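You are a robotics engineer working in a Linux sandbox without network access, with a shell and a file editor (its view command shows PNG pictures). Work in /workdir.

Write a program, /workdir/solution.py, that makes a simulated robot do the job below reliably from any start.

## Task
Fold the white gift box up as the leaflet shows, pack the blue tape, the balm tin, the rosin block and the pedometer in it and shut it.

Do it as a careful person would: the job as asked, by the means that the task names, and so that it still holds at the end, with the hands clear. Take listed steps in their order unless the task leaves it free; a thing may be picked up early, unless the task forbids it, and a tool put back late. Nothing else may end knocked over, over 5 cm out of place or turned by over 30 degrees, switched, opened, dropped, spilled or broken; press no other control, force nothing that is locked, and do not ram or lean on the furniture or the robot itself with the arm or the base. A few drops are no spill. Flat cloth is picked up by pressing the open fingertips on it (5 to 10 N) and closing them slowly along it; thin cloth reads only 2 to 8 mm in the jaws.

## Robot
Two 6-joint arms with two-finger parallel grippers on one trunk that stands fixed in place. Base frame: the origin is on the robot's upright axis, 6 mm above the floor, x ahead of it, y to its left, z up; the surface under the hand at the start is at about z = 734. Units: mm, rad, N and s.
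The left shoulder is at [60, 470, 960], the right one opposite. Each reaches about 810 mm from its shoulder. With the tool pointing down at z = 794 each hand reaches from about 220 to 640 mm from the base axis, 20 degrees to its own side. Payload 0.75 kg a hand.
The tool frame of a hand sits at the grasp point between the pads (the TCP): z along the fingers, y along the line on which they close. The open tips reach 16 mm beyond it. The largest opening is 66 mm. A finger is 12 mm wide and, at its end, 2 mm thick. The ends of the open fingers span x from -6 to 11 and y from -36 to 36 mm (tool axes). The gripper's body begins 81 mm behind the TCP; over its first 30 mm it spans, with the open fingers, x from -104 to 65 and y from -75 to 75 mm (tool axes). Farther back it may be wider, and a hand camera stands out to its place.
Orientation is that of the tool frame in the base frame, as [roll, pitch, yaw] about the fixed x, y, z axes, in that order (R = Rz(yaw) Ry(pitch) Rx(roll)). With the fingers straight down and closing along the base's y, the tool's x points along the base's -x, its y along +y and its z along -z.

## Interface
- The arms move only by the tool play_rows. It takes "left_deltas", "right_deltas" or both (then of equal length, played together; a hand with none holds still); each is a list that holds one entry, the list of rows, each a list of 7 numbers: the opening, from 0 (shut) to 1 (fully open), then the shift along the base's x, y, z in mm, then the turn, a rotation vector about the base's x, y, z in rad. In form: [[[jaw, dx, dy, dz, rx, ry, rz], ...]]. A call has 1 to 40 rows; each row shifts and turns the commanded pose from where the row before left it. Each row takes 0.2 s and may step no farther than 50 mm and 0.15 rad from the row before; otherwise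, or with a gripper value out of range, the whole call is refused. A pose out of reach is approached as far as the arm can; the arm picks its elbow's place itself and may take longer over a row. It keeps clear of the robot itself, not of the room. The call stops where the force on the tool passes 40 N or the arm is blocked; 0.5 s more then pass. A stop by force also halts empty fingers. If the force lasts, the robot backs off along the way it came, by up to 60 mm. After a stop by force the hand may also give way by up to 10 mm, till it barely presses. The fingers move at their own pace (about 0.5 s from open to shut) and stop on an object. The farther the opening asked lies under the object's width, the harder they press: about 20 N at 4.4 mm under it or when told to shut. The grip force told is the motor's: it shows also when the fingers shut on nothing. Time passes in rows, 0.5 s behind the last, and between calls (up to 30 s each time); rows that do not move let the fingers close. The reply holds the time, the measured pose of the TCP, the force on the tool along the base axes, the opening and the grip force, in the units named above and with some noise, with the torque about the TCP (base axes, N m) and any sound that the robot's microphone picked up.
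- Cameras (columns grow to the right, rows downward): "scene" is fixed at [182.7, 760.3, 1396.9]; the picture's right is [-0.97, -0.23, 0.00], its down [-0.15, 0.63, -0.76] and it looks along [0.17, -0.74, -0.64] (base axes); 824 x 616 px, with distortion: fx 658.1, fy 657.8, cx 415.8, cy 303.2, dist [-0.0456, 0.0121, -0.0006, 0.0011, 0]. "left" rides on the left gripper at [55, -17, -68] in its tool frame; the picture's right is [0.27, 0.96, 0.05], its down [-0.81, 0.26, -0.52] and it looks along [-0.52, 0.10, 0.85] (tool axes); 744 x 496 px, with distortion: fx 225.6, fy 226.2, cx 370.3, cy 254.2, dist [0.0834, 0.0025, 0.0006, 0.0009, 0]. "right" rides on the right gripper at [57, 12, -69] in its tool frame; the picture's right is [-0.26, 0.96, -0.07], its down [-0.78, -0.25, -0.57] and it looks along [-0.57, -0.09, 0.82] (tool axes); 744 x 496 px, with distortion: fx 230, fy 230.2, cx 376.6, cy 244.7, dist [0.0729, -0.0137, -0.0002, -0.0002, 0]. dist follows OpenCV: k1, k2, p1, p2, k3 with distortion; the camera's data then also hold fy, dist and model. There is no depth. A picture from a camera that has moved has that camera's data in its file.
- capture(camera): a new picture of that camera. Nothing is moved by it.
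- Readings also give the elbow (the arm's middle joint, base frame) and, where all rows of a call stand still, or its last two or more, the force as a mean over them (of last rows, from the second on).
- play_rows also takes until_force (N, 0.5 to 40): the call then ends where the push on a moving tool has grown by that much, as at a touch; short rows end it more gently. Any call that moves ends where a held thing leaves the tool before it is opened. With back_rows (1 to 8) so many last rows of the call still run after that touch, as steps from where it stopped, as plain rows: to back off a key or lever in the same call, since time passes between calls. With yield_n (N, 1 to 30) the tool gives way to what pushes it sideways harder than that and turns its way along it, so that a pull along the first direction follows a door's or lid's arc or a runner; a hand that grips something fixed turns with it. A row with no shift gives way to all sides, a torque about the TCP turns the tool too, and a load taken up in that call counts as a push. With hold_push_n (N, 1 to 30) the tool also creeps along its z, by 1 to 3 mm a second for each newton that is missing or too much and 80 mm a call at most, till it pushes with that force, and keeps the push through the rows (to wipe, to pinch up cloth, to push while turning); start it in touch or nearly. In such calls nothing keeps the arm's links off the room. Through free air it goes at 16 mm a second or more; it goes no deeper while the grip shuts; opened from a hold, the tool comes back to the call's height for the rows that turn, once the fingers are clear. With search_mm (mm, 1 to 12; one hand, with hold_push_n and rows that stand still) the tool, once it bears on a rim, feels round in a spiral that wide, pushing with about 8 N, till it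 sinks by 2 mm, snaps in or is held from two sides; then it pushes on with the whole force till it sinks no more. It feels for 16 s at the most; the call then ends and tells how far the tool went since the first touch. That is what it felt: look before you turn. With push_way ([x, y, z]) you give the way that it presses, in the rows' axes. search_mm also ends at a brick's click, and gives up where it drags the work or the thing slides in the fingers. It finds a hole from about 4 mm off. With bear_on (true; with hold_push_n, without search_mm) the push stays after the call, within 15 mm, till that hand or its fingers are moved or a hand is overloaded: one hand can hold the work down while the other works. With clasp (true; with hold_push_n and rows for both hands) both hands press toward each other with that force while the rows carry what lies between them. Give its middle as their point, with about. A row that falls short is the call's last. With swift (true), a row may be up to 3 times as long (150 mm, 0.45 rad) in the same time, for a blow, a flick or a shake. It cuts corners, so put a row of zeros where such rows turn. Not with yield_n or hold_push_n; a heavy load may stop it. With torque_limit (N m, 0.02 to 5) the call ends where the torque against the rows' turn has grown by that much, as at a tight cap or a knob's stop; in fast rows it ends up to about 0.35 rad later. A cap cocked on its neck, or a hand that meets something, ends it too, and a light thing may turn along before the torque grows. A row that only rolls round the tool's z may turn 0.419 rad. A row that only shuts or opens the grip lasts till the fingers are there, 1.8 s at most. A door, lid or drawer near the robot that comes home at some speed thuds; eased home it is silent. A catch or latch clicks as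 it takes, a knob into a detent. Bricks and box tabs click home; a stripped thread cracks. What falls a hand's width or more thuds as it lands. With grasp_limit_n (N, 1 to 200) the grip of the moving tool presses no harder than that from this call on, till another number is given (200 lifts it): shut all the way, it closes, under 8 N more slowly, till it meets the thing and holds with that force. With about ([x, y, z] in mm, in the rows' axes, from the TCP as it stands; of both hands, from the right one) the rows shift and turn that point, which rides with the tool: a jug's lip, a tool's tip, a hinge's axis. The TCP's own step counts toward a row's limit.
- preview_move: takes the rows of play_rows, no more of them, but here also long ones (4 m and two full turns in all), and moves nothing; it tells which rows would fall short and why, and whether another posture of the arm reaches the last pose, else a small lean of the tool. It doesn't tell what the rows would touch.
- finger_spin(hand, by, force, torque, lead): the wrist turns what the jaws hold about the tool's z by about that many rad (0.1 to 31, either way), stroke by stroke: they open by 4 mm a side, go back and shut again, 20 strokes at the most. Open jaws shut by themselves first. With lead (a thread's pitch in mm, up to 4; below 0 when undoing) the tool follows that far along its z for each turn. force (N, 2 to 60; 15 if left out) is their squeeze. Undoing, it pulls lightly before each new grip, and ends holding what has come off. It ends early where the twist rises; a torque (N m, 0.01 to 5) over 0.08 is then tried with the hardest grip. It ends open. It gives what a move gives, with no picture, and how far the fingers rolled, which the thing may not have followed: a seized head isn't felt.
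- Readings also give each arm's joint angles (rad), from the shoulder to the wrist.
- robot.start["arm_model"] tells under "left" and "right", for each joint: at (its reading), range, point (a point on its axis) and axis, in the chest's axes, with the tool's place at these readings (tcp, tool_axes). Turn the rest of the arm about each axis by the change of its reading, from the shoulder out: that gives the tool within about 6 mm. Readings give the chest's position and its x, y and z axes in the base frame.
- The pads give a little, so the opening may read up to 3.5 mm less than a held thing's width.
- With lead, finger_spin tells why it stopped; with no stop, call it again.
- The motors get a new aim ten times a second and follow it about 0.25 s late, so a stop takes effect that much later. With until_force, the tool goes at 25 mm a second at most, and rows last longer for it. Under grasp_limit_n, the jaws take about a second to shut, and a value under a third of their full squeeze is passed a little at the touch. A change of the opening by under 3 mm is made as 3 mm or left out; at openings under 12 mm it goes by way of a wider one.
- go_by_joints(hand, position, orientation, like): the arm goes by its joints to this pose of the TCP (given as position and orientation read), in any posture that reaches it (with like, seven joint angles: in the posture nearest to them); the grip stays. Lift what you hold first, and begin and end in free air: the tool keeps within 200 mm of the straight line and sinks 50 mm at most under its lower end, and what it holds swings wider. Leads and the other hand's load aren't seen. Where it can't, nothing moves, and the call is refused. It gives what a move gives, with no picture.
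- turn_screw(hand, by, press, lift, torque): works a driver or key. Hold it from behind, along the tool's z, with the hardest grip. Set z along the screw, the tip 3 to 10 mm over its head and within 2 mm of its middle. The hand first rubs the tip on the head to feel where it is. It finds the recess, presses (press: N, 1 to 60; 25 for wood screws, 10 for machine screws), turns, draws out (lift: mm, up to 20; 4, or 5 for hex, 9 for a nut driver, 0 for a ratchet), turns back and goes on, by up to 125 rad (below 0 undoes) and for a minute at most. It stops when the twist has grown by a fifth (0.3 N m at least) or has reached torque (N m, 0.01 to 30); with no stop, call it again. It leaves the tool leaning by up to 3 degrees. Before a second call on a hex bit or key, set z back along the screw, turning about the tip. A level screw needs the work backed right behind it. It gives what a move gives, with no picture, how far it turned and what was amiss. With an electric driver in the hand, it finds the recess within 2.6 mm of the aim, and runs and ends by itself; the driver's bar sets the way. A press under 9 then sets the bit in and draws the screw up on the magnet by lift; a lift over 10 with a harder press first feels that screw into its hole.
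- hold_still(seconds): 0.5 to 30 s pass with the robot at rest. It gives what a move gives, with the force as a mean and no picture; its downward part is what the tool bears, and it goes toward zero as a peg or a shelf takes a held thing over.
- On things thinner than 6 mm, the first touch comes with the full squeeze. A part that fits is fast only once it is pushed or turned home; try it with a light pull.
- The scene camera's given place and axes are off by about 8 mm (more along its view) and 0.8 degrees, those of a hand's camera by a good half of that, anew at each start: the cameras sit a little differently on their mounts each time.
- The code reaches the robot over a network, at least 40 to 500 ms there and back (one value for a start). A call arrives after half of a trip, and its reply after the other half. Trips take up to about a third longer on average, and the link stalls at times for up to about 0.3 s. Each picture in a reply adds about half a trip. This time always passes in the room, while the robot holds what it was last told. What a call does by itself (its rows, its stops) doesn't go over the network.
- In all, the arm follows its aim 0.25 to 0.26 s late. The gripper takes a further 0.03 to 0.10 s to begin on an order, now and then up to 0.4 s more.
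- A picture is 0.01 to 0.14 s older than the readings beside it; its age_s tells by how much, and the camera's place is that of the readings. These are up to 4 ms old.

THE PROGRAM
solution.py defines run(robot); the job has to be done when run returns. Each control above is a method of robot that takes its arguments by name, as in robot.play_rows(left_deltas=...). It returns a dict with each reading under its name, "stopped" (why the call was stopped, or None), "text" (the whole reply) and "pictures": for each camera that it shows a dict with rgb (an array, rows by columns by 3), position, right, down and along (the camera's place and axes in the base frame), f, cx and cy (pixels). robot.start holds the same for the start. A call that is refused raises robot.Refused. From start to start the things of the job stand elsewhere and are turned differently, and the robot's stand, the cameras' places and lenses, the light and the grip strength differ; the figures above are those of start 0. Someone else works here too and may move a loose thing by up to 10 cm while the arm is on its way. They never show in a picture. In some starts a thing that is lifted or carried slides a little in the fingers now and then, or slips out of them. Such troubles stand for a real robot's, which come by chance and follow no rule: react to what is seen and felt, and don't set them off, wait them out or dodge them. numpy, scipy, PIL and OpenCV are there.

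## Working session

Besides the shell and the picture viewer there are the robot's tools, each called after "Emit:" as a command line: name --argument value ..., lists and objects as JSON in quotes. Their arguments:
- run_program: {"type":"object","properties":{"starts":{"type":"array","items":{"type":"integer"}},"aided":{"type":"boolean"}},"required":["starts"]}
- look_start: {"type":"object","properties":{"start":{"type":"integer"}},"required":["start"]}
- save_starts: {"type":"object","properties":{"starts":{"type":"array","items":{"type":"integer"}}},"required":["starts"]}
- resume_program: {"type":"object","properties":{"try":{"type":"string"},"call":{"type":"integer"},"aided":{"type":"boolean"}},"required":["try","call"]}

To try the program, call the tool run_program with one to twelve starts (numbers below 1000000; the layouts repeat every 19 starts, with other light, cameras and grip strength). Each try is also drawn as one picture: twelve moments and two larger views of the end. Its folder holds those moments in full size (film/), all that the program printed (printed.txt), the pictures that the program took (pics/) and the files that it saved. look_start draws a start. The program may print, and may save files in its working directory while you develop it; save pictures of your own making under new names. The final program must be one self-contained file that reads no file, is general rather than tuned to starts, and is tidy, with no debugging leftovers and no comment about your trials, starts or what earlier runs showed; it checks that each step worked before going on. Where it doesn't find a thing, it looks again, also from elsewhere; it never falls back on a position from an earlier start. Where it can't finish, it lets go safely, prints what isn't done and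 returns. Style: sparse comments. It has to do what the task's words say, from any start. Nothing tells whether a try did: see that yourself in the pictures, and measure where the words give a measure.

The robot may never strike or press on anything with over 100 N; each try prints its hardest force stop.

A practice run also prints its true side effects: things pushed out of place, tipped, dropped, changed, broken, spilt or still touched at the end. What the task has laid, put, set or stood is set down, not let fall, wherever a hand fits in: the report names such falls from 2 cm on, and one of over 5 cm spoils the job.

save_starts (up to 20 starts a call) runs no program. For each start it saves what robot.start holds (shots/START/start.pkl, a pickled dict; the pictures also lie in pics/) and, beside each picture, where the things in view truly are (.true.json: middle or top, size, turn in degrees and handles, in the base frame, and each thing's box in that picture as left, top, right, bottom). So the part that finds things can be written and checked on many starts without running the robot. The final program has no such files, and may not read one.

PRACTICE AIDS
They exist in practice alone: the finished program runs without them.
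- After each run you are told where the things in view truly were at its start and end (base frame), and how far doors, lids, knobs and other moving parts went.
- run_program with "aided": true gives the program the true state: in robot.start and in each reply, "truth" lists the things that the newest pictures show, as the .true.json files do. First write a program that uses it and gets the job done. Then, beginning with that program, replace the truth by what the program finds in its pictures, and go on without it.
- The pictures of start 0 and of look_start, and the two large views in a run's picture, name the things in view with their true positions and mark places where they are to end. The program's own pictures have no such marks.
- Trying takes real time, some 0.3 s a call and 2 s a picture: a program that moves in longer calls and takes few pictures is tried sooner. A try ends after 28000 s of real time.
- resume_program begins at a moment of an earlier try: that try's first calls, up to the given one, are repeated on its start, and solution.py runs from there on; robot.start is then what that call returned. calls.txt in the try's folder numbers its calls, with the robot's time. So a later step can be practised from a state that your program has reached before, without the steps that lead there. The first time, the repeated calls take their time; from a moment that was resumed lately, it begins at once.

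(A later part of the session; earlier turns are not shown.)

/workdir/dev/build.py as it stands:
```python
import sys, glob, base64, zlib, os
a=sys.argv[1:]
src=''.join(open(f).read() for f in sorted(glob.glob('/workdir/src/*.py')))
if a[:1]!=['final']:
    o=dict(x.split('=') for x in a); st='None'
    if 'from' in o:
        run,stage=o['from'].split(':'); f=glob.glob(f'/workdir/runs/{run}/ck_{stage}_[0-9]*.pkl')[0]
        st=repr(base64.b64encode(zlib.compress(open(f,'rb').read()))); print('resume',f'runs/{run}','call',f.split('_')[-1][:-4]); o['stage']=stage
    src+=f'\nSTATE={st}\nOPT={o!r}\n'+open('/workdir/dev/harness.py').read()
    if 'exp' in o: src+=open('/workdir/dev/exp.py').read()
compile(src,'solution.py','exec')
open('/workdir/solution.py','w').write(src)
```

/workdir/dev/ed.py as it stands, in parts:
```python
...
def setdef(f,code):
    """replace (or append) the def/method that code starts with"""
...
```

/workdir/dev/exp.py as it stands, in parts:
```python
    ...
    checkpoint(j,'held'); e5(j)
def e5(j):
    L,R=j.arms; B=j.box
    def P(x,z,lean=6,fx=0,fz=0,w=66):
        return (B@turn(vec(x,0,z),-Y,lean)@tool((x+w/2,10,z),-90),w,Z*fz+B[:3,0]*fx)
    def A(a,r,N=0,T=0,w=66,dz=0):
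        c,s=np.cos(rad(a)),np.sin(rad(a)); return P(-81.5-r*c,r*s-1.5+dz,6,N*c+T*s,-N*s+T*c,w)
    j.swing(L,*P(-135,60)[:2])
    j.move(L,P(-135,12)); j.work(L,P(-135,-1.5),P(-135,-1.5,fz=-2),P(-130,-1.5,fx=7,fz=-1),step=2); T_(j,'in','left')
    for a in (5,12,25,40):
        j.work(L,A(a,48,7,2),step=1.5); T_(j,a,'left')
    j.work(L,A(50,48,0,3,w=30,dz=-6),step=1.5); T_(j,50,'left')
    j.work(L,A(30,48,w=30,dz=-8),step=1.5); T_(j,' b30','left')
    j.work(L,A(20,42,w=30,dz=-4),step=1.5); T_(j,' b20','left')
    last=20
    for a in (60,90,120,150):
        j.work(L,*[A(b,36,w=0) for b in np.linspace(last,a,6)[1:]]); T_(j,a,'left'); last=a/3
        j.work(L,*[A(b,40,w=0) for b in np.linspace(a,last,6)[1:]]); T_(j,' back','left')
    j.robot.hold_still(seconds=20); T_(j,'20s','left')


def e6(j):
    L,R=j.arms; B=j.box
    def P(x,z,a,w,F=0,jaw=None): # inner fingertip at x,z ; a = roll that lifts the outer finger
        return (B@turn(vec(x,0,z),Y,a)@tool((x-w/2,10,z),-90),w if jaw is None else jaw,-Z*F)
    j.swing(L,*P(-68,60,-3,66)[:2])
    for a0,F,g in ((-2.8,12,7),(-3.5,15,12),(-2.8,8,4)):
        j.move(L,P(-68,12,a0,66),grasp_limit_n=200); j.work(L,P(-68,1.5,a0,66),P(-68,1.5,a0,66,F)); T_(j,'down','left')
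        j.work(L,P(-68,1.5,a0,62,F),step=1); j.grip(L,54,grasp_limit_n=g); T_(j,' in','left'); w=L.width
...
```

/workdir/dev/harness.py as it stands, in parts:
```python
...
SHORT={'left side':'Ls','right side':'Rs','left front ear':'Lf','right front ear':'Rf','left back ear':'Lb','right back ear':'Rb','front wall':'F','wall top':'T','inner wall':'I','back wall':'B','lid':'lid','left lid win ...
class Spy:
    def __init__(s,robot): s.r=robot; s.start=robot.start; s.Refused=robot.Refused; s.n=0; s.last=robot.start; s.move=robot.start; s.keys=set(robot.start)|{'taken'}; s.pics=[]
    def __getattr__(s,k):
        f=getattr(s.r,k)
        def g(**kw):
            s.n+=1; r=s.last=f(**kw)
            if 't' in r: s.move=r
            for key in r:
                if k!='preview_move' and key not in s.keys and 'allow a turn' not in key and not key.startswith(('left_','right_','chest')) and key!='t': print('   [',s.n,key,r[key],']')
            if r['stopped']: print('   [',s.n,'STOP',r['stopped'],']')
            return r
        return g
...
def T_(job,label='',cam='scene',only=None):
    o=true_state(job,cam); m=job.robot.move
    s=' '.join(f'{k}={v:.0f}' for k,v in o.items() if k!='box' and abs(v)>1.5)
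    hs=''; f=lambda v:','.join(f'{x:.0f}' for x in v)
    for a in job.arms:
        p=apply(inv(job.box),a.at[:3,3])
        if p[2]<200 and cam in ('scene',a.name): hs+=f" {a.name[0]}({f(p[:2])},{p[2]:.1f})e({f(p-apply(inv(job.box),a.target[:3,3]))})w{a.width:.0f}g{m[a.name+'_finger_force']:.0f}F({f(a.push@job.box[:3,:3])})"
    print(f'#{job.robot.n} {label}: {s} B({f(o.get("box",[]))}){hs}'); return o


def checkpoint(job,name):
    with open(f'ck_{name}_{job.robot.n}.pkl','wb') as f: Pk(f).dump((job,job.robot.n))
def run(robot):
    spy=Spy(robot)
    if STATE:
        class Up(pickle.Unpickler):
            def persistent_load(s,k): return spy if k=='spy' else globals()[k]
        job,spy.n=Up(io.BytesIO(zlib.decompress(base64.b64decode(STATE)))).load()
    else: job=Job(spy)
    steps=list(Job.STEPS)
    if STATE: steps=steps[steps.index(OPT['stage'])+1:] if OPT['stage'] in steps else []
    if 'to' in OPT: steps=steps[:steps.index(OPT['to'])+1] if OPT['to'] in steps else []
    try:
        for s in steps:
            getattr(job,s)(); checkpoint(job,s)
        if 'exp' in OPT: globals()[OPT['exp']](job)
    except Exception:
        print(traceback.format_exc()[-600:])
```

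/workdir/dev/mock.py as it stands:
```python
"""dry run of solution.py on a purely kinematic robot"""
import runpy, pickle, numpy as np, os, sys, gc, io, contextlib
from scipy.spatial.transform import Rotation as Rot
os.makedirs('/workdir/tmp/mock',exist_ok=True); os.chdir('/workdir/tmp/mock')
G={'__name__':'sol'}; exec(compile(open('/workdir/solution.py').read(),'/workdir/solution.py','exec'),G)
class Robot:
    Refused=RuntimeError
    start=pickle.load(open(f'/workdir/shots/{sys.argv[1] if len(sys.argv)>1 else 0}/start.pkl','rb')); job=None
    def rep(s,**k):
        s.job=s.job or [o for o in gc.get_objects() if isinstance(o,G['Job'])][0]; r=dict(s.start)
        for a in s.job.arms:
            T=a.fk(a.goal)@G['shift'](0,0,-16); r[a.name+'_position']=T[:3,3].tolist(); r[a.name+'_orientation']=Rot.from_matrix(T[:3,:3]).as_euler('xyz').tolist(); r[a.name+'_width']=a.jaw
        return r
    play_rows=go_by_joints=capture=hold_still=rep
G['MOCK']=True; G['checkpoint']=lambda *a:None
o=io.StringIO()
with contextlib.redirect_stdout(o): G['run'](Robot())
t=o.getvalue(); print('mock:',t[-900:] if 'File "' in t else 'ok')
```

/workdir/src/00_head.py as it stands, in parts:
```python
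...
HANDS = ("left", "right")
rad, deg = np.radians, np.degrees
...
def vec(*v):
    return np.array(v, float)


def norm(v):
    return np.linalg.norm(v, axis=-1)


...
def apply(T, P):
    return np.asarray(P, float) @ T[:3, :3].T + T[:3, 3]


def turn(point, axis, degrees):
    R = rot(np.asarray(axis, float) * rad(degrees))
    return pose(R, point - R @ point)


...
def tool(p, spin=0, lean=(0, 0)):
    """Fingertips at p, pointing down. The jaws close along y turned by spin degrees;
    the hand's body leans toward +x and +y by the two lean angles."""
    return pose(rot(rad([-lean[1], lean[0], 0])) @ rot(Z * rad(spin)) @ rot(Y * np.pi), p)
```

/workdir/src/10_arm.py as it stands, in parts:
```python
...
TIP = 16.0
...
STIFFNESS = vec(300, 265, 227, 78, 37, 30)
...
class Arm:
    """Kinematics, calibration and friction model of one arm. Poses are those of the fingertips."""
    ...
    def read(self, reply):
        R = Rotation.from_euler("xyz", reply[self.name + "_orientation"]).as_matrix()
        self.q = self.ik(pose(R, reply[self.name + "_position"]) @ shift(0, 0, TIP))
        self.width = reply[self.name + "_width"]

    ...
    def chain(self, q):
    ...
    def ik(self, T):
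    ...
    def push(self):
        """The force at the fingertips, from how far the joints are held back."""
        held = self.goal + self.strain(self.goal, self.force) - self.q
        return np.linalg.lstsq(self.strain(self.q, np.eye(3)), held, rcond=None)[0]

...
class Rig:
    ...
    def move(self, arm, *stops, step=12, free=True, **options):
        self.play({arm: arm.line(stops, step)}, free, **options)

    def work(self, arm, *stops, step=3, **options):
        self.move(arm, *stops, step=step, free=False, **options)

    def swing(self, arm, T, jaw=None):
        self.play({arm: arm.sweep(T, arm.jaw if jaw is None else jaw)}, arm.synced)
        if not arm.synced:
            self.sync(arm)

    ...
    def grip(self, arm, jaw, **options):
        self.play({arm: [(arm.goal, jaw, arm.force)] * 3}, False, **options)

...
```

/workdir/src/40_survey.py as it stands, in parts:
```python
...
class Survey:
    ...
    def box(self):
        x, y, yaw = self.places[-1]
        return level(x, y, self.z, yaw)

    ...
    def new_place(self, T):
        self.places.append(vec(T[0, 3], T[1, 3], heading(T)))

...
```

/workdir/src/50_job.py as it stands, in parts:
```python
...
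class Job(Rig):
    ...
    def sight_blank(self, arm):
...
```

Emit:
resume_program --try "runs/010_start0" --call 57 --aided true

```text
start 0: the program ran to its end; ended at 257 s after 51 calls; force stops 0; side effects: lifter box is still touched; picture: runs/016_start0/film.png
truly, at the start (base frame, mm): white gift box middle [390.0, 57.0, 735.0], turned -14.0 degrees; blue tape middle [272.0, -260.0, 748.0], turned 16.0 degrees; white gift box inside top [391.0, 58.0, 737.0], turned -14.0 degrees; balm tin middle [288.0, -204.0, 748.0], turned -5.0 degrees; rosin block middle [359.0, -218.0, 748.0], turned 115.0 degrees; pedometer middle [374.0, -292.0, 747.0], turned 23.0 degrees; white gift box left front ear middle [261.0, -28.0, 735.0], turned to -0.0 degrees (shut 90.0, open 0.0); white gift box front wall middle [364.0, -51.0, 735.0], turned to -0.0 degrees (shut 90.0, open 0.0); white gift box left side middle [288.0, 81.0, 735.0], turned to 0.0 degrees (shut 90.0, open 0.0); white gift box wall top middle [358.0, -78.0, 735.0], turned to -0.0 degrees (shut 90.0, open 0.0); white gift box inner wall middle [352.0, -104.0, 735.0], turned to 0.0 degrees (shut 90.0, open 0.0); gift goods tray middle [313.0, -247.0, 739.0], turned -92.0 degrees; white gift box right front ear middle [467.0, -77.0, 735.0], turned to -0.0 degrees (shut 90.0, open 0.0); white gift box left back ear middle [314.0, 188.0, 735.0], turned to 0.0 degrees (shut 90.0, open 0.0); white gift box right side middle [493.0, 32.0, 735.0], turned to 0.0 degrees (shut 90.0, open 0.0); white gift box back wall middle [416.0, 164.0, 735.0], turned to -0.0 degrees (shut 90.0, open 0.0)
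truly, at the end (base frame, mm): white gift box middle [397.0, 55.0, 735.0], turned -13.0 degrees; blue tape middle [272.0, -260.0, 748.0], turned 16.0 degrees; white gift box inside top [397.0, 56.0, 737.0], turned -13.0 degrees; balm tin middle [288.0, -204.0, 748.0], turned -5.0 degrees; rosin block middle [359.0, -218.0, 748.0], turned 115.0 degrees; pedometer middle [374.0, -292.0, 747.0], turned 23.0 degrees; white gift box left side middle [294.0, 79.0, 736.0], turned to 2.4 degrees (shut 90.0, open 0.0); white gift box left back ear middle [319.0, 186.0, 736.0], turned to 0.0 degrees (shut 90.0, open 0.0); white gift box left front ear middle [268.0, -30.0, 736.0], turned to -0.0 degrees (shut 90.0, open 0.0); white gift box back wall middle [422.0, 162.0, 735.0], turned to 0.0 degrees (shut 90.0, open 0.0); white gift box front wall middle [371.0, -53.0, 735.0], turned to 0.0 degrees (shut 90.0, open 0.0); white gift box wall top middle [365.0, -80.0, 735.0], turned to -0.0 degrees (shut 90.0, open 0.0); white gift box left lid wing middle [354.0, 290.0, 735.0], turned to 0.0 degrees (shut 90.0, open 0.0); white gift box inner wall middle [358.0, -106.0, 735.0], turned to -0.0 degrees (shut 90.0, open 0.0); white gift box right side middle [499.0, 30.0, 735.0], turned to 0.0 degrees (shut 90.0, open 0.0); white gift box lid middle [447.0, 265.0, 735.0], turned to -0.0 degrees (shut 90.0, open 0.0)
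truly, parts that move: white gift box left front ear turns from 90 (shut) to 0 (open) degrees: -0 at the start, -0 to -0 on the way, -0 at the end; white gift box front wall turns from 90 (shut) to 0 (open) degrees: -0 at the start, -0 to -0 on the way, 0 at the end; white gift box left side turns from 90 (shut) to 0 (open) degrees: 0 at the start, 0 to 12.9 on the way, 2.4 at the end; white gift box wall top turns from 90 (shut) to 0 (open) degrees: -0 at the start, -0 to -0 on the way, -0 at the end; white gift box inner wall turns from 90 (shut) to 0 (open) degrees: 0 at the start, 0 to 0 on the way, -0 at the end; white gift box right front ear turns from 90 (shut) to 0 (open) degrees: -0 at the start, -0 to -0 on the way, -0 at the end; white gift box left back ear turns from 90 (shut) to 0 (open) degrees: 0 at the start, 0 to 0 on the way, 0 at the end; white gift box right side turns from 90 (shut) to 0 (open) degrees: 0 at the start, 0 to 0 on the way, 0 at the end
#61 down:  B(392,56,735,-13,0) l(-101,11,0.5)e(-0,1,1)w64g0F(2,1,-13)
#64  in:  B(392,56,735,-13,0) l(-98,11,0.4)e(1,1,0)w59g6F(1,-0,-13)
#66 1: Ls=4 B(392,56,735,-13,0) l(-98,11,2.3)e(-1,1,0)w58g5F(-0,0,-12)
#68 6: Ls=10 B(392,56,735,-13,0) l(-98,11,5.0)e(-1,1,0)w58g6F(-0,-1,-12)
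#70 15:  B(392,56,735,-14,0) l(-94,11,8.4)e(2,1,-1)w50g0F(-3,-1,-10)
#74 down:  B(391,56,735,-14,0) l(-103,11,0.9)e(-2,1,1)w65g0F(2,0,-18)
#77  in:  B(389,56,735,-14,0) l(-104,11,0.3)e(-5,1,1)w56g4F(5,1,-18)
#79 1: Ls=5 B(389,56,735,-14,0) l(-103,11,2.6)e(-7,1,1)w54g5F(4,1,-17)
#81 6: Ls=11 B(390,55,735,-14,0) l(-101,10,4.8)e(-6,-0,0)w54g5F(2,2,-15)
#83 15: Ls=3 B(392,54,735,-13,0) l(-97,9,8.4)e(-2,-1,-0)w49g0F(0,1,-14)
#87 down: Ls=3 B(394,55,735,-13,0) l(-102,10,0.9)e(-1,0,1)w66g0F(0,-1,-10)
#90  in: Ls=3 B(393,55,735,-14,0) l(-99,11,0.5)e(-0,1,1)w55g3F(-0,-0,-9)
#92 1: Ls=8 B(393,55,735,-14,0) l(-99,11,2.5)e(-3,1,1)w55g3F(2,-0,-10)
#94 6: Ls=13 B(394,55,735,-13,0) l(-98,10,4.9)e(-2,0,0)w55g3F(1,-0,-9)
#96 15: Ls=3 B(394,55,735,-13,0) l(-94,10,8.4)e(0,0,-0)w50g0F(-1,-0,-7)
#98 30: Ls=3 B(393,55,735,-13,0) l(-90,10,13.6)e(2,-0,-2)w45g0F(-2,0,-6)
#100 20: Ls=3 B(393,55,735,-13,0) l(-90,10,8.9)e(1,0,-1)w41g0F(-1,0,-6)
#102 10: Ls=3 B(392,55,735,-14,0) l(-89,11,4.6)e(0,1,-1)w31g0F(-2,-0,-6)
#104 shut: Ls=3 B(394,53,735,-13,0) l(-79,10,2.8)e(-3,-0,1)w17g0F(1,1,-8)
#106 open: Ls=2 B(397,54,735,-13,0) l(-100,12,1.7)e(1,2,0)w66g0F(-2,0,-7)
#108 20s: Ls=2 B(397,55,735,-13,0) l(-100,12,1.7)e(1,2,0)w66g0F(-2,0,-7)
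```

```bash
cd /workdir && dev/p <<'EOF'
setdef('dev/exp.py','''
def e6(j):
    L,R=j.arms; B=j.box
    def P(x,z,a,w,F=0,jaw=None): # inner fingertip at x,z ; a = roll that lifts the outer finger
        return (B@turn(vec(x,0,z),Y,a)@tool((x-w/2,10,z),-90),w if jaw is None else jaw,-Z*F)
    j.swing(L,*P(-68,60,-3,66)[:2])
    for a0,F,g,a1 in ((-2.8,12,7,15),(-2.8,15,12,15),(-2.8,8,4,15)):
        j.move(L,P(-68,12,a0,66),grasp_limit_n=200); j.work(L,P(-68,1.5,a0,66),P(-68,1.5,a0,66,F))
        j.grip(L,0,grasp_limit_n=g); T_(j,' in','left'); w=L.width
        for a in (a1,30):
            j.work(L,P(-68,1.5,a,w,F,0),step=5); o=T_(j,a,'left')
            if o.get('Ls',99)<a: break
        else: break
        j.work(L,P(-68,12,a0,L.width))
    checkpoint(j,'lifted')
    j.work(L,P(-68,1.5,20,w-6,F,40),step=2); o=T_(j,20,'left')
    j.work(L,P(-68,1.5,10,w-16,F,30),step=2); o=T_(j,10,'left')
    j.work(L,P(-68,1.5,5,16,F),step=2,grasp_limit_n=200); o=T_(j,'shut','left')
    j.work(L,P(-68,1.5,0,66,F),step=3); T_(j,'open','left')
    j.robot.hold_still(seconds=20); T_(j,'20s','left')
''')
EOF
python3 dev/build.py exp=e6 from=010_start0:calibrate_both && python3 dev/mock.py
```

```text
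resume runs/010_start0 call 57
mock: ok
```

Emit:
resume_program --try "runs/010_start0" --call 57 --aided true

```text
start 0: the program ran to its end; ended at 239 s after 32 calls; force stops 0; side effects: lifter box left side is still touched; picture: runs/017_start0/film.png
truly, at the start (base frame, mm): white gift box middle [390.0, 57.0, 735.0], turned -14.0 degrees; blue tape middle [272.0, -260.0, 748.0], turned 16.0 degrees; white gift box inside top [391.0, 58.0, 737.0], turned -14.0 degrees; balm tin middle [288.0, -204.0, 748.0], turned -5.0 degrees; rosin block middle [359.0, -218.0, 748.0], turned 115.0 degrees; pedometer middle [374.0, -292.0, 747.0], turned 23.0 degrees; white gift box left front ear middle [261.0, -28.0, 735.0], turned to -0.0 degrees (shut 90.0, open 0.0); white gift box front wall middle [364.0, -51.0, 735.0], turned to -0.0 degrees (shut 90.0, open 0.0); white gift box left side middle [288.0, 81.0, 735.0], turned to 0.0 degrees (shut 90.0, open 0.0); white gift box wall top middle [358.0, -78.0, 735.0], turned to -0.0 degrees (shut 90.0, open 0.0); white gift box inner wall middle [352.0, -104.0, 735.0], turned to 0.0 degrees (shut 90.0, open 0.0); gift goods tray middle [313.0, -247.0, 739.0], turned -92.0 degrees; white gift box right front ear middle [467.0, -77.0, 735.0], turned to -0.0 degrees (shut 90.0, open 0.0); white gift box left back ear middle [314.0, 188.0, 735.0], turned to 0.0 degrees (shut 90.0, open 0.0); white gift box right side middle [493.0, 32.0, 735.0], turned to 0.0 degrees (shut 90.0, open 0.0); white gift box back wall middle [416.0, 164.0, 735.0], turned to -0.0 degrees (shut 90.0, open 0.0)
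truly, at the end (base frame, mm): white gift box middle [376.0, 57.0, 735.0], turned -15.0 degrees; blue tape middle [272.0, -260.0, 748.0], turned 16.0 degrees; white gift box inside top [376.0, 59.0, 737.0], turned -15.0 degrees; balm tin middle [288.0, -204.0, 748.0], turned -5.0 degrees; rosin block middle [359.0, -218.0, 748.0], turned 115.0 degrees; pedometer middle [374.0, -292.0, 747.0], turned 23.0 degrees; white gift box left side middle [274.0, 85.0, 735.0], turned to -0.0 degrees (shut 90.0, open 0.0); white gift box left back ear middle [303.0, 191.0, 735.0], turned to 0.2 degrees (shut 90.0, open 0.0); white gift box left front ear middle [245.0, -24.0, 735.0], turned to 0.1 degrees (shut 90.0, open 0.0); white gift box back wall middle [405.0, 164.0, 735.0], turned to -0.0 degrees (shut 90.0, open 0.0); white gift box front wall middle [347.0, -50.0, 735.0], turned to 0.0 degrees (shut 90.0, open 0.0); white gift box wall top middle [340.0, -76.0, 735.0], turned to -0.0 degrees (shut 90.0, open 0.0); white gift box right side middle [478.0, 29.0, 735.0], turned to 0.0 degrees (shut 90.0, open 0.0); white gift box inner wall middle [333.0, -102.0, 735.0], turned to -0.0 degrees (shut 90.0, open 0.0); white gift box left lid wing middle [341.0, 294.0, 735.0], turned to 0.0 degrees (shut 90.0, open 0.0); white gift box right back ear middle [507.0, 136.0, 735.0], turned to 0.0 degrees (shut 90.0, open 0.0)
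truly, parts that move: white gift box left front ear turns from 90 (shut) to 0 (open) degrees: -0 at the start, -0 to 0.1 on the way, 0.1 at the end; white gift box front wall turns from 90 (shut) to 0 (open) degrees: -0 at the start, -0 to -0 on the way, 0 at the end; white gift box left side turns from 90 (shut) to 0 (open) degrees: 0 at the start, 0 to 0 on the way, -0 at the end; white gift box wall top turns from 90 (shut) to 0 (open) degrees: -0 at the start, -0 to -0 on the way, -0 at the end; white gift box inner wall turns from 90 (shut) to 0 (open) degrees: 0 at the start, 0 to 0 on the way, -0 at the end; white gift box right front ear turns from 90 (shut) to 0 (open) degrees: -0 at the start, -0 to -0 on the way, 0 at the end; white gift box left back ear turns from 90 (shut) to 0 (open) degrees: 0 at the start, 0 to 0.2 on the way, 0.2 at the end; white gift box right side turns from 90 (shut) to 0 (open) degrees: 0 at the start, 0 to 0 on the way, 0 at the end
#62  in:  B(389,56,735,-14,0) l(-102,12,0.5)e(-1,2,1)w57g6F(0,-0,-13)
#64 15:  B(388,56,735,-14,0) l(-93,11,7.3)e(2,1,-2)w41g0F(-2,0,-10)
#69  in:  B(384,57,735,-14,0) l(-104,12,0.3)e(-3,2,0)w63g11F(2,-0,-17)
#71 15:  B(379,58,735,-14,0) l(-94,11,6.8)e(5,1,-3)w38g1F(-3,-1,-12)
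#76  in:  B(375,58,735,-15,0) l(-108,9,3.0)e(-7,-1,3)w54g2F(7,1,-15)
#78 15:  B(375,58,735,-15,0) l(-94,10,5.9)e(-0,-0,-3)w27g0F(0,1,-5)
#81 20:  B(373,58,735,-15,0) l(-89,12,8.8)e(2,2,-1)w40g0F(-1,-0,-7)
#83 10:  B(372,58,735,-15,0) l(-86,11,4.6)e(0,1,-0)w30g0F(0,-1,-8)
#85 shut:  B(372,57,735,-15,0) l(-79,10,2.6)e(-3,0,0)w15g0F(1,1,-8)
#87 open:  B(376,57,735,-15,0) l(-99,11,2.2)e(2,1,1)w65g0F(-1,-0,-8)
#89 20s:  B(376,57,735,-15,0) l(-99,11,2.2)e(2,1,1)w65g0F(-1,-0,-8)
```

```bash
cd /workdir && dev/p <<'EOF'
setdef('dev/exp.py','''
def e6(j):
    L,R=j.arms
    def P(x,z,a,w,F=0,jaw=None): # inner fingertip at x,z ; a = roll that lifts the outer finger
        return (j.box@turn(vec(x,0,z),Y,a)@tool((x-w/2,10,z),-90),w if jaw is None else jaw,-Z*F)
    j.swing(L,*P(-68,60,-3,66)[:2])
    for a0,F,g in ((-2.6,18,12),(-2.6,22,18),(-2.6,14,9)):
        j.move(L,P(-68,60,a0,66),grasp_limit_n=200); j.survey.new_place(j.box); j.sight_blank(L)
        j.move(L,P(-67,12,a0,66)); j.work(L,P(-67,1.5,a0,66),P(-67,1.5,a0,66,F))
        j.grip(L,0,grasp_limit_n=g); T_(j,' in','left'); w=59
        for a in (-1,3,8,13,18,24,30):
            j.work(L,P(-67,1.5,a,w,F,0),step=0.5 if a<4 else 1.5); o=T_(j,a,'left')
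            if o.get('Ls',99)<a: break
        else: break
        j.work(L,P(-68,12,a0,L.width))
    checkpoint(j,'lifted')
    j.work(L,P(-68,1.5,20,w-6,F,40),step=2); o=T_(j,20,'left')
    j.work(L,P(-68,1.5,10,w-16,F,30),step=2); o=T_(j,10,'left')
    j.work(L,P(-68,1.5,5,16,F),step=2,grasp_limit_n=200); o=T_(j,'shut','left')
    j.work(L,P(-68,1.5,0,66,F),step=3); T_(j,'open','left')
    j.robot.hold_still(seconds=20); T_(j,'20s','left')
''')
EOF
python3 dev/build.py exp=e6 from=010_start0:calibrate_both && python3 dev/mock.py
```

```text
resume runs/010_start0 call 57
mock: ok
```

Emit:
resume_program --try "runs/010_start0" --call 57 --aided true

```text
start 0: the program ran to its end; ended at 218 s after 35 calls; force stops 1, the hardest at 40 N; side effects: lifter box is still touched; picture: runs/018_start0/film.png
truly, at the start (base frame, mm): white gift box middle [390.0, 57.0, 735.0], turned -14.0 degrees; blue tape middle [272.0, -260.0, 748.0], turned 16.0 degrees; white gift box inside top [391.0, 58.0, 737.0], turned -14.0 degrees; balm tin middle [288.0, -204.0, 748.0], turned -5.0 degrees; rosin block middle [359.0, -218.0, 748.0], turned 115.0 degrees; pedometer middle [374.0, -292.0, 747.0], turned 23.0 degrees; white gift box left front ear middle [261.0, -28.0, 735.0], turned to -0.0 degrees (shut 90.0, open 0.0); white gift box front wall middle [364.0, -51.0, 735.0], turned to -0.0 degrees (shut 90.0, open 0.0); white gift box left side middle [288.0, 81.0, 735.0], turned to 0.0 degrees (shut 90.0, open 0.0); white gift box wall top middle [358.0, -78.0, 735.0], turned to -0.0 degrees (shut 90.0, open 0.0); white gift box inner wall middle [352.0, -104.0, 735.0], turned to 0.0 degrees (shut 90.0, open 0.0); gift goods tray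 middle [313.0, -247.0, 739.0], turned -92.0 degrees; white gift box right front ear middle [467.0, -77.0, 735.0], turned to -0.0 degrees (shut 90.0, open 0.0); white gift box left back ear middle [314.0, 188.0, 735.0], turned to 0.0 degrees (shut 90.0, open 0.0); white gift box right side middle [493.0, 32.0, 735.0], turned to 0.0 degrees (shut 90.0, open 0.0); white gift box back wall middle [416.0, 164.0, 735.0], turned to -0.0 degrees (shut 90.0, open 0.0)
truly, at the end (base frame, mm): white gift box middle [386.0, 55.0, 735.0], turned -13.0 degrees; blue tape middle [272.0, -260.0, 748.0], turned 16.0 degrees; white gift box inside top [386.0, 57.0, 737.0], turned -13.0 degrees; balm tin middle [288.0, -204.0, 748.0], turned -5.0 degrees; rosin block middle [359.0, -218.0, 748.0], turned 115.0 degrees; pedometer middle [374.0, -292.0, 747.0], turned 23.0 degrees; white gift box left side middle [284.0, 79.0, 740.0], turned to 12.0 degrees (shut 90.0, open 0.0); white gift box left back ear middle [309.0, 186.0, 740.0], turned to 0.0 degrees (shut 90.0, open 0.0); white gift box left front ear middle [258.0, -31.0, 740.0], turned to 0.0 degrees (shut 90.0, open 0.0); white gift box back wall middle [411.0, 163.0, 735.0], turned to 0.0 degrees (shut 90.0, open 0.0); white gift box front wall middle [361.0, -53.0, 735.0], turned to 0.1 degrees (shut 90.0, open 0.0); white gift box wall top middle [355.0, -80.0, 735.0], turned to -0.0 degrees (shut 90.0, open 0.0); white gift box inner wall middle [349.0, -106.0, 735.0], turned to -0.0 degrees (shut 90.0, open 0.0); white gift box right side middle [489.0, 31.0, 735.0], turned to 0.0 degrees (shut 90.0, open 0.0); white gift box left lid wing middle [342.0, 290.0, 735.0], turned to 0.0 degrees (shut 90.0, open 0.0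); white gift box right back ear middle [514.0, 139.0, 735.0], turned to 0.1 degrees (shut 90.0, open 0.0)
truly, parts that move: white gift box left front ear turns from 90 (shut) to 0 (open) degrees: -0 at the start, -0 to -0 on the way, 0 at the end; white gift box front wall turns from 90 (shut) to 0 (open) degrees: -0 at the start, -0 to 0.1 on the way, 0.1 at the end; white gift box left side turns from 90 (shut) to 0 (open) degrees: 0 at the start, 0 to 30.5 on the way, 12 at the end; white gift box wall top turns from 90 (shut) to 0 (open) degrees: -0 at the start, -0 to -0 on the way, -0 at the end; white gift box inner wall turns from 90 (shut) to 0 (open) degrees: 0 at the start, 0 to 0 on the way, -0 at the end; white gift box right front ear turns from 90 (shut) to 0 (open) degrees: -0 at the start, -0 to -0 on the way, 0 at the end; white gift box left back ear turns from 90 (shut) to 0 (open) degrees: 0 at the start, 0 to 0 on the way, 0 at the end; white gift box right side turns from 90 (shut) to 0 (open) degrees: 0 at the start, 0 to 0 on the way, 0 at the end
#64  in:  B(391,56,735,-14,0) l(-100,11,0.6)e(0,1,1)w61g11F(0,-0,-19)
#66 -1: Ls=2 B(391,56,735,-14,0) l(-100,11,1.2)e(-3,1,0)w61g11F(1,0,-19)
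#68 3: Ls=7 B(391,56,735,-14,0) l(-100,11,3.5)e(-3,1,0)w61g10F(1,1,-18)
#70 8: Ls=14 B(392,56,735,-14,0) l(-99,11,6.1)e(-3,1,0)w60g11F(0,-0,-18)
#72 13: Ls=20 B(392,56,735,-14,0) l(-98,11,8.7)e(-2,1,1)w60g12F(-0,-0,-18)
#74 18: Ls=5 B(383,59,735,-14,0) l(-88,12,6.1)e(7,2,-5)w26g1F(-3,-0,-13)
#81  in: Ls=5 B(378,60,735,-14,0) l(-101,11,0.5)e(-1,1,1)w58g17F(0,-1,-23)
#83 -1: Ls=8 B(378,60,735,-14,0) l(-101,11,1.4)e(-5,1,0)w58g17F(1,-1,-23)
#85 3: Ls=12 B(378,60,735,-14,0) l(-101,11,3.4)e(-5,1,0)w58g16F(-0,-1,-22)
#87 8: Ls=19 B(379,59,735,-14,0) l(-100,11,5.8)e(-4,1,0)w58g15F(-0,-1,-22)
#89 13: Ls=25 B(379,59,735,-14,0) l(-99,11,8.3)e(-3,1,0)w57g14F(-0,-1,-22)
#91 18: Ls=30 B(380,58,735,-14,0) l(-97,10,10.5)e(-2,-0,-0)w57g15F(-1,1,-20)
   [ 92 stops so far 1, the hardest at 40 N ]
   [ 92 stopped in row 5 (left hand) the force on the tool passed its limit at 40 N (the readings are from after the stop); the commanded pose is now the measured one ]
   [ 92 STOP stopped in row 5 (left hand): the force on the tool passed its limit at 40 N (the readings are from after the stop); the commanded pose is now the measured one ]
f.move(arm, *stops, step=step, free=False, **options)
    ~~~~~~~~~^^^^^^^^^^^^^^^^^^^^^^^^^^^^^^^^^^^^^^^^^^^^^^^
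  File "solution.py", line 271, in move
    self.play({arm: arm.line(stops, step)}, free, **options)
    ~~~~~~~~~^^^^^^^^^^^^^^^^^^^^^^^^^^^^^^^^^^^^^^^^^^^^^^^
  File "solution.py", line 265, in play
    raise Failed(f"a move was cut short ({reply['stopped'] or 'out of reach'})")
<run_path>.Failed: a move was cut short (stopped in row 5 (left hand): the force on the tool passed its limit at 40 N (the readings are from after the stop); the commanded pose is now the measured one)
```

```bash
cd /workdir && dev/p <<'EOF'
sub('dev/harness.py','''F({f(a.push@job.box[:3,:3])})"''','''F({f(a.push@job.box[:3,:3])}){norm(m[a.name+'_wrist_force']):.0f}"''',
"print(traceback.format_exc()[-600:])","print('File \"'+' > '.join(f'{t.name}:{t.lineno}' for t in traceback.extract_tb(e.__traceback__)[1:]),repr(e))","except Exception:","except Exception as e:")
setdef('dev/exp.py','''
def e5(j):
    L,R=j.arms; B=j.box
    def Q(a,w,F=0,jaw=None,z=1.5,x=-68):
        return (j.box@turn(vec(x,0,z),Y,a)@tool((x-w/2,25,z),-90),w if jaw is None else jaw,-Z*F)
    def P(x,z,lean=6,w=66):
        return (B@turn(vec(x,0,z),-Y,lean)@tool((x+w/2,25,z),-90),w)
    def A(a,h=8,w=66):
        c,s=np.cos(rad(a)),np.sin(rad(a)); return P(-81.5-48*c,48*s-1.5-h,6,w)
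    j.swing(L,*Q(-2.6,66,z=60)[:2]); j.move(L,Q(-2.6,66,z=12)); j.work(L,Q(-2.6,66),Q(-2.6,66,15))
    for top in (11,16):
        j.grip(L,0,grasp_limit_n=12); w=L.width
        j.work(L,Q(0,w,15,0),step=0.5); j.work(L,Q(top,w,15,0),step=1.5); T_(j,top,'left')
        j.grip(L,66); j.work(L,Q(-2.6,66,15)); T_(j,' rest','left')
    j.work(L,Q(-2.6,66),P(-135,0),grasp_limit_n=200)
    j.work(L,P(-129,0)+(B[:3,0]*6,)); T_(j,'in','left')
    for a in (25,45):
        j.work(L,A(a,4)+(B[:3,0]*5,),step=2); T_(j,a,'left')
    j.work(L,A(30),A(15,6)); T_(j,' back','left'); last=15
    for a in (60,90,110,130):
        def S(b):
            c,s=np.cos(rad(b)),np.sin(rad(b)); return A(b,min(10,b/3),30) if b<90 else P(-83-38*c,38*s,6,30)
        j.work(L,*[S(b) for b in np.linspace(last,a,6)[1:]]); T_(j,a,'left'); last=a-50
        j.work(L,*[S(b) for b in np.linspace(a,last,6)[1:]]); T_(j,' back','left')
    j.robot.hold_still(seconds=30); T_(j,'30s','left')
    j.robot.hold_still(seconds=30); T_(j,'30s','left')
''')
EOF
python3 dev/build.py exp=e5 from=013_start0:held && python3 dev/mock.py
```

```text
resume runs/013_start0 call 61
mock: ok
```

Emit:
resume_program --try "runs/013_start0" --call 61 --aided true

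```text
start 0: the program ran to its end; ended at 199 s after 12 calls; force stops 1, the hardest at 40 N; side effects: lifter box is still touched; lifter box left side is still touched; picture: runs/019_start0/film.png
truly, at the start (base frame, mm): white gift box middle [390.0, 57.0, 735.0], turned -14.0 degrees; blue tape middle [272.0, -260.0, 748.0], turned 16.0 degrees; white gift box inside top [391.0, 58.0, 737.0], turned -14.0 degrees; balm tin middle [288.0, -204.0, 748.0], turned -5.0 degrees; rosin block middle [359.0, -218.0, 748.0], turned 115.0 degrees; pedometer middle [374.0, -292.0, 747.0], turned 23.0 degrees; white gift box left front ear middle [261.0, -28.0, 735.0], turned to -0.0 degrees (shut 90.0, open 0.0); white gift box front wall middle [364.0, -51.0, 735.0], turned to -0.0 degrees (shut 90.0, open 0.0); white gift box left side middle [288.0, 81.0, 735.0], turned to 0.0 degrees (shut 90.0, open 0.0); white gift box wall top middle [358.0, -78.0, 735.0], turned to -0.0 degrees (shut 90.0, open 0.0); white gift box inner wall middle [352.0, -104.0, 735.0], turned to 0.0 degrees (shut 90.0, open 0.0); gift goods tray middle [313.0, -247.0, 739.0], turned -92.0 degrees; white gift box right front ear middle [467.0, -77.0, 735.0], turned to -0.0 degrees (shut 90.0, open 0.0); white gift box left back ear middle [314.0, 188.0, 735.0], turned to 0.0 degrees (shut 90.0, open 0.0); white gift box right side middle [493.0, 32.0, 735.0], turned to 0.0 degrees (shut 90.0, open 0.0); white gift box back wall middle [416.0, 164.0, 735.0], turned to -0.0 degrees (shut 90.0, open 0.0)
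truly, at the end (base frame, mm): white gift box middle [391.0, 53.0, 735.0], turned -14.0 degrees; blue tape middle [272.0, -260.0, 748.0], turned 16.0 degrees; white gift box inside top [391.0, 54.0, 737.0], turned -14.0 degrees; balm tin middle [288.0, -204.0, 748.0], turned -5.0 degrees; rosin block middle [359.0, -218.0, 748.0], turned 115.0 degrees; pedometer middle [374.0, -292.0, 747.0], turned 23.0 degrees; white gift box left side middle [288.0, 77.0, 737.0], turned to 3.4 degrees (shut 90.0, open 0.0); white gift box right side middle [494.0, 28.0, 735.0], turned to 0.0 degrees (shut 90.0, open 0.0); white gift box left back ear middle [314.0, 184.0, 737.0], turned to 0.0 degrees (shut 90.0, open 0.0); white gift box front wall middle [365.0, -55.0, 735.0], turned to 0.0 degrees (shut 90.0, open 0.0); white gift box back wall middle [417.0, 160.0, 735.0], turned to 0.0 degrees (shut 90.0, open 0.0); white gift box right front ear middle [467.0, -81.0, 735.0], turned to 0.0 degrees (shut 90.0, open 0.0); white gift box wall top middle [359.0, -82.0, 735.0], turned to -0.0 degrees (shut 90.0, open 0.0); white gift box right back ear middle [519.0, 135.0, 735.0], turned to 0.0 degrees (shut 90.0, open 0.0); white gift box left front ear middle [262.0, -32.0, 737.0], turned to 0.0 degrees (shut 90.0, open 0.0); white gift box inner wall middle [352.0, -108.0, 735.0], turned to -0.0 degrees (shut 90.0, open 0.0)
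truly, parts that move: white gift box left front ear turns from 90 (shut) to 0 (open) degrees: -0 at the start, -0 to -0 on the way, 0 at the end; white gift box front wall turns from 90 (shut) to 0 (open) degrees: -0 at the start, -0 to -0 on the way, 0 at the end; white gift box left side turns from 90 (shut) to 0 (open) degrees: 0 at the start, 0 to 16.8 on the way, 3.4 at the end; white gift box wall top turns from 90 (shut) to 0 (open) degrees: -0 at the start, -0 to -0 on the way, -0 at the end; white gift box inner wall turns from 90 (shut) to 0 (open) degrees: 0 at the start, 0 to 0 on the way, -0 at the end; white gift box right front ear turns from 90 (shut) to 0 (open) degrees: -0 at the start, -0 to -0 on the way, 0 at the end; white gift box left back ear turns from 90 (shut) to 0 (open) degrees: 0 at the start, 0 to 0 on the way, 0 at the end; white gift box right side turns from 90 (shut) to 0 (open) degrees: 0 at the start, 0 to 0 on the way, 0 at the end
#68 11: Ls=17 B(390,53,735,-13,0) l(-99,27,7.5)e(-4,2,1)w55g11F(1,-0,-16)34
#71  rest: Ls=2 B(390,53,735,-13,0) l(-103,25,0.4)e(-2,0,0)w66g0F(2,1,-17)15
   [ 73 stops so far 1, the hardest at 40 N ]
   [ 73 stopped in row 21 (left hand) the force on the tool passed its limit at 40 N (the readings are from after the stop); the commanded pose is now the measured one ]
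   [ 73 STOP stopped in row 21 (left hand): the force on the tool passed its limit at 40 N (the readings are from after the stop); the commanded pose is now the measured one ]
File "e5:676 > work:274 > move:271 > play:265 Failed('a move was cut short (stopped in row 21 (left hand): the force on the tool passed its limit at 40 N (the readings are from after the stop); the commanded pose is now the measured one)')
```

```bash
cd /workdir && dev/p <<'EOF'
sub('dev/harness.py',"            if 't' in r: s.move=r\n","""            if 't' in r: s.move=r
            if k=='play_rows' and JOB:
                for a in JOB[0].arms: a.read(r); LOG.append((s.n,a.name,a.ik(a.aim),a.q,r[a.name+'_wrist_force'],r[a.name+'_torque'],a.way,r['stopped'],a.name+'_deltas' in kw))
""","class Spy:","JOB=[]; LOG=[]\nclass Spy:","    steps=list(Job.STEPS)\n","    steps=list(Job.STEPS); JOB.append(job)\n",
"            if r['stopped']: print('   [',s.n,'STOP',r['stopped'],']')\n","","print('   [',s.n,key,r[key],']')","key=='stops so far' or print('   [',s.n,key,str(r[key])[:70],']')","repr(e))","repr(e)[:80])\n    pickle.dump(LOG,open('servo.pkl','wb'))")
s=open('/workdir/dev/exp.py').read().replace("Q(-2.6,66,15)","Q(-2.6,66,10)").replace("w,15,0)","w,10,0)").replace("grasp_limit_n=12); w=L.width","grasp_limit_n=9); w=L.width").replace("top in (11,16)","top in (9,20)")
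open('/workdir/dev/exp.py','w').write(s)
EOF
python3 dev/build.py exp=e5 from=013_start0:held && python3 dev/mock.py
```

```text
resume runs/013_start0 call 61
mock: ok
```

Emit:
resume_program --try "runs/013_start0" --call 61 --aided true

```text
start 0: the program ran to its end; ended at 331 s after 46 calls; force stops 0; side effects: lifter box is still touched; lifter box left side is still touched; picture: runs/020_start0/film.png
truly, at the start (base frame, mm): white gift box middle [390.0, 57.0, 735.0], turned -14.0 degrees; blue tape middle [272.0, -260.0, 748.0], turned 16.0 degrees; white gift box inside top [391.0, 58.0, 737.0], turned -14.0 degrees; balm tin middle [288.0, -204.0, 748.0], turned -5.0 degrees; rosin block middle [359.0, -218.0, 748.0], turned 115.0 degrees; pedometer middle [374.0, -292.0, 747.0], turned 23.0 degrees; white gift box left front ear middle [261.0, -28.0, 735.0], turned to -0.0 degrees (shut 90.0, open 0.0); white gift box front wall middle [364.0, -51.0, 735.0], turned to -0.0 degrees (shut 90.0, open 0.0); white gift box left side middle [288.0, 81.0, 735.0], turned to 0.0 degrees (shut 90.0, open 0.0); white gift box wall top middle [358.0, -78.0, 735.0], turned to -0.0 degrees (shut 90.0, open 0.0); white gift box inner wall middle [352.0, -104.0, 735.0], turned to 0.0 degrees (shut 90.0, open 0.0); gift goods tray middle [313.0, -247.0, 739.0], turned -92.0 degrees; white gift box right front ear middle [467.0, -77.0, 735.0], turned to -0.0 degrees (shut 90.0, open 0.0); white gift box left back ear middle [314.0, 188.0, 735.0], turned to 0.0 degrees (shut 90.0, open 0.0); white gift box right side middle [493.0, 32.0, 735.0], turned to 0.0 degrees (shut 90.0, open 0.0); white gift box back wall middle [416.0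, 164.0, 735.0], turned to -0.0 degrees (shut 90.0, open 0.0)
truly, at the end (base frame, mm): white gift box middle [398.0, 48.0, 735.0], turned -14.0 degrees; blue tape middle [272.0, -260.0, 748.0], turned 16.0 degrees; white gift box inside top [398.0, 50.0, 737.0], turned -14.0 degrees; balm tin middle [288.0, -204.0, 748.0], turned -5.0 degrees; rosin block middle [359.0, -218.0, 748.0], turned 115.0 degrees; pedometer middle [374.0, -292.0, 747.0], turned 23.0 degrees; white gift box left side middle [308.0, 71.0, 757.0], turned to 64.1 degrees (shut 90.0, open 0.0); white gift box right side middle [500.0, 22.0, 735.0], turned to 0.0 degrees (shut 90.0, open 0.0); white gift box left back ear middle [336.0, 177.0, 757.0], turned to 0.0 degrees (shut 90.0, open 0.0); white gift box front wall middle [370.0, -60.0, 735.0], turned to 0.1 degrees (shut 90.0, open 0.0); white gift box back wall middle [425.0, 155.0, 735.0], turned to 0.0 degrees (shut 90.0, open 0.0); white gift box right front ear middle [472.0, -87.0, 735.0], turned to 0.0 degrees (shut 90.0, open 0.0); white gift box wall top middle [364.0, -86.0, 735.0], turned to -0.0 degrees (shut 90.0, open 0.0); white gift box left front ear middle [281.0, -38.0, 757.0], turned to -0.0 degrees (shut 90.0, open 0.0); white gift box right back ear middle [527.0, 129.0, 735.0], turned to 0.0 degrees (shut 90.0, open 0.0); white gift box inner wall middle [357.0, -112.0, 735.0], turned to -0.0 degrees (shut 90.0, open 0.0)
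truly, parts that move: white gift box left front ear turns from 90 (shut) to 0 (open) degrees: -0 at the start, -0 to -0 on the way, -0 at the end; white gift box front wall turns from 90 (shut) to 0 (open) degrees: -0 at the start, -0 to 0.1 on the way, 0.1 at the end; white gift box left side turns from 90 (shut) to 0 (open) degrees: 0 at the start, 0 to 106.8 on the way, 64.1 at the end; white gift box wall top turns from 90 (shut) to 0 (open) degrees: -0 at the start, -0 to -0 on the way, -0 at the end; white gift box inner wall turns from 90 (shut) to 0 (open) degrees: 0 at the start, 0 to 0 on the way, -0 at the end; white gift box right front ear turns from 90 (shut) to 0 (open) degrees: -0 at the start, -0 to -0 on the way, 0 at the end; white gift box left back ear turns from 90 (shut) to 0 (open) degrees: 0 at the start, 0 to 0 on the way, 0 at the end; white gift box right side turns from 90 (shut) to 0 (open) degrees: 0 at the start, 0 to 0 on the way, 0 at the end
#68 9: Ls=14 B(390,53,735,-13,0) l(-100,27,6.5)e(-6,2,1)w54g7F(2,-0,-11)31
#71  rest:  B(390,53,735,-13,0) l(-103,25,0.4)e(-2,0,0)w65g0F(2,1,-11)11
#75 20: Ls=21 B(390,52,735,-13,0) l(-100,25,9.1)e(-8,-0,-1)w52g7F(-9,1,4)38
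#78  rest: Ls=6 B(391,52,735,-13,0) l(-104,22,3.3)e(-3,-3,3)w66g0F(-21,-4,-3)14
#81 in: Ls=6 B(391,52,735,-13,0) l(-94,19,6.0)e(2,-6,3)w66g0F(-26,-4,11)23
#83 25: Ls=17 B(391,52,735,-13,0) l(-93,19,14.8)e(-1,-6,-3)w66g0F(-26,-2,18)13
#85 45: Ls=35 B(391,52,735,-13,0) l(-86,20,28.3)e(-4,-5,-4)w66g0F(-20,-1,16)15
#87  back: Ls=15 B(391,52,735,-13,0) l(-97,24,6.0)e(-2,-1,-2)w66g0F(-29,-4,15)6
#89 60: Ls=29 B(391,52,735,-13,0) l(-105,24,22.7)e(-15,-1,-9)w33g6F(-18,-0,18)25
#91  back: Ls=12 B(391,51,735,-14,0) l(-115,23,3.2)e(-1,-2,-2)w30g0F(-33,-5,17)7
#93 90: Ls=64 B(398,48,735,-14,0) l(-76,21,36.0)e(-8,-4,-4)w32g3F(-19,0,13)19
#95  back: Ls=32 B(398,48,735,-14,0) l(-105,24,17.3)e(-1,-1,-4)w30g0F(-30,-5,17)7
#97 110: Ls=80 B(398,48,735,-14,0) l(-63,22,32.5)e(-8,-3,-5)w31g2F(-19,-0,14)19
#99  back: Ls=44 B(398,48,735,-14,0) l(-91,24,28.5)e(-0,-1,-3)w30g0F(-29,-4,16)16
#101 130: Ls=107 B(398,48,735,-14,0) l(-50,21,28.5)e(-6,-4,-2)w31g2F(-20,-1,12)20
#103  back: Ls=64 B(398,48,735,-14,0) l(-76,23,34.1)e(-2,-2,-3)w30g0F(-28,-4,15)18
#105 30s: Ls=64 B(398,48,735,-14,0) l(-76,23,34.1)e(-2,-2,-3)w30g1F(-28,-4,15)16
#107 30s: Ls=64 B(398,48,735,-14,0) l(-76,23,34.1)e(-2,-2,-3)w30g0F(-28,-4,15)16
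```

```bash
cd /workdir && cat > dev/lib.py <<'EOF'
import glob, pickle, numpy as np
exec(''.join(open(f).read() for f in sorted(glob.glob('/workdir/src/*.py'))))
np.set_printoptions(precision=1,suppress=True,linewidth=200)
def start(s): return pickle.load(open(f'/workdir/shots/{s}/start.pkl','rb'))
EOF
cat > tmp/sv.py <<'EOF'
import sys; sys.path.insert(0,'dev'); from lib import *
A={n:Arm(n,start(0)) for n in HANDS}
for n,name,aq,q,F,M,way,st,moved in pickle.load(open(sys.argv[1]+'/servo.pkl','rb')):
    if not moved or not int(sys.argv[2])<=n<=int(sys.argv[3]): continue
    T,ax,pt=A[name].chain(q); p=apply(T,(0,0,-TIP))
    tau=-(np.cross(ax,p-pt)@F/1000+ax@M)
    print(n,name[0],np.round(deg(q)).astype(int),np.round((aq-q)*1000).astype(int),np.round((aq-q-tau/STIFFNESS)*1000).astype(int),np.round(way).astype(int),np.round(F).astype(int))
EOF
python3 tmp/sv.py runs/020_start0 0 92
```

```text
62 l [-58  28 100   2  50  44] [ -4  -6 -12   3  -4   2] [-2 -4  8  4 75 -1] [-1  1 -1  1 -1  1] [-6 12  4]
63 l [-58  34 101   2  43  43] [-2 -1 -2  4 -3 -4] [ -2 -11 -12   4 -16  -5] [-1  1  1  1 -1 -1] [ 2 -3  5]
64 l [-58  36 101   3  42  43] [-1 16  9 -4  0 -1] [  0 -11 -12  -3 -23   1] [-1  1  1  0  1 -1] [ 3 -3 15]
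65 l [-58  36 101   3  42  43] [-3 16  9 -8 -1 -2] [ -2  -9  -7   0 -14   3] [-1  1  1  0  1 -1] [ 1  0 14]
66 l [-57  36  99   0  45  46] [ 10  21 -18  -4   1   8] [  6   3   0  -5 105   6] [ 1  1 -1 -1  1  1] [-14  17  20]
67 l [-54  40  91  -7  57  54] [  8  19 -15  -3 -11   6] [  4   0   5   0 112   8] [ 1  1 -1 -1  1  1] [-15  18  20]
69 l [-54  40  91  -7  57  53] [ 12  20 -15   0 -20  12] [ 11  18 -11  -2   1  11] [ 1  1 -1 -1  1  1] [-3  2  3]
70 l [-58  35 101   2  42  43] [ -1 -22   6   7  -3  -4] [ -1 -34 -15   8 -54  -7] [-1 -1  1  1 -1 -1] [ 5 -9  3]
72 l [-58  35 101   3  41  43] [ -2 -21   4   0   1  -4] [ -1 -31 -13   4 -45  -2] [-1 -1  1  1 -1 -1] [ 5 -7  2]
73 l [-57  37  98  -1  46  47] [ 12  19 -13   4  -8   5] [  7  -2   9   4 119   7] [ 1  1 -1 -1  1  1] [-17  20  24]
74 l [-52  43  85 -11  65  57] [ 33  57 -88 -36  78  37] [ 28  39 -61 -34 247  35] [ 1  1 -1 -1  1  1] [-19  23  24]
76 l [-52  43  85 -11  66  57] [ 37  62 -89 -29  73  36] [ 35  53 -98 -37  63  33] [ 1  1 -1 -1  1  1] [ 1 -4  4]
77 l [-60  34 104   8  37  37] [ 32   5 -44 -90  72 111] [ 31 -15 -70 -92  25 108] [-1 -1  1  1 -1 -1] [  5 -10   8]
79 l [-61  33 106  14  34  31] [  29  -22  -43 -116   72  130] [  30  -24  -66 -113    2  128] [-1 -1  1  1 -1 -1] [  8 -13  -5]
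80 l [-61  33 105  14  34  32] [  45   16  -69 -117   61  139] [  39   11  -44 -129  164  139] [ 1  1 -1  1 -1  1] [-14  14  13]
82 l [-60  32 105  13  36  33] [  46  -35  -69 -111   79  137] [  39  -14  -51 -121   93  137] [ 1 -1 -1 -1  1  1] [ -6   1 -12]
84 l [-60  31 103  12  39  35] [ 48 -31 -75 -96  74 118] [  40   -8  -50 -108  108  121] [ 1 -1 -1 -1  1  1] [ -8   4 -12]
86 l [-60  33 105  13  35  33] [  30   11  -50 -111   73  121] [  32    2  -60 -108   58  121] [-1  1  1  1 -1 -1] [ 3 -3  5]
88 l [-61  31 105  11  39  35] [ 53   6 -77 -88  69 111] [  44   17  -38 -104  186  113] [ 1  1 -1 -1  1  1] [-18  18   4]
90 l [-62  32 108  14  33  29] [  31   11  -48 -124   73  140] [  33    0  -59 -120   59  139] [-1  1  1  1 -1 -1] [ 3 -3  6]
92 l [-58  32 100  10  42  38] [ 44  16 -74 -84  82 106] [ 38  19 -49 -94 164 109] [ 1  1 -1 -1  1  1] [-14  13   5]
```

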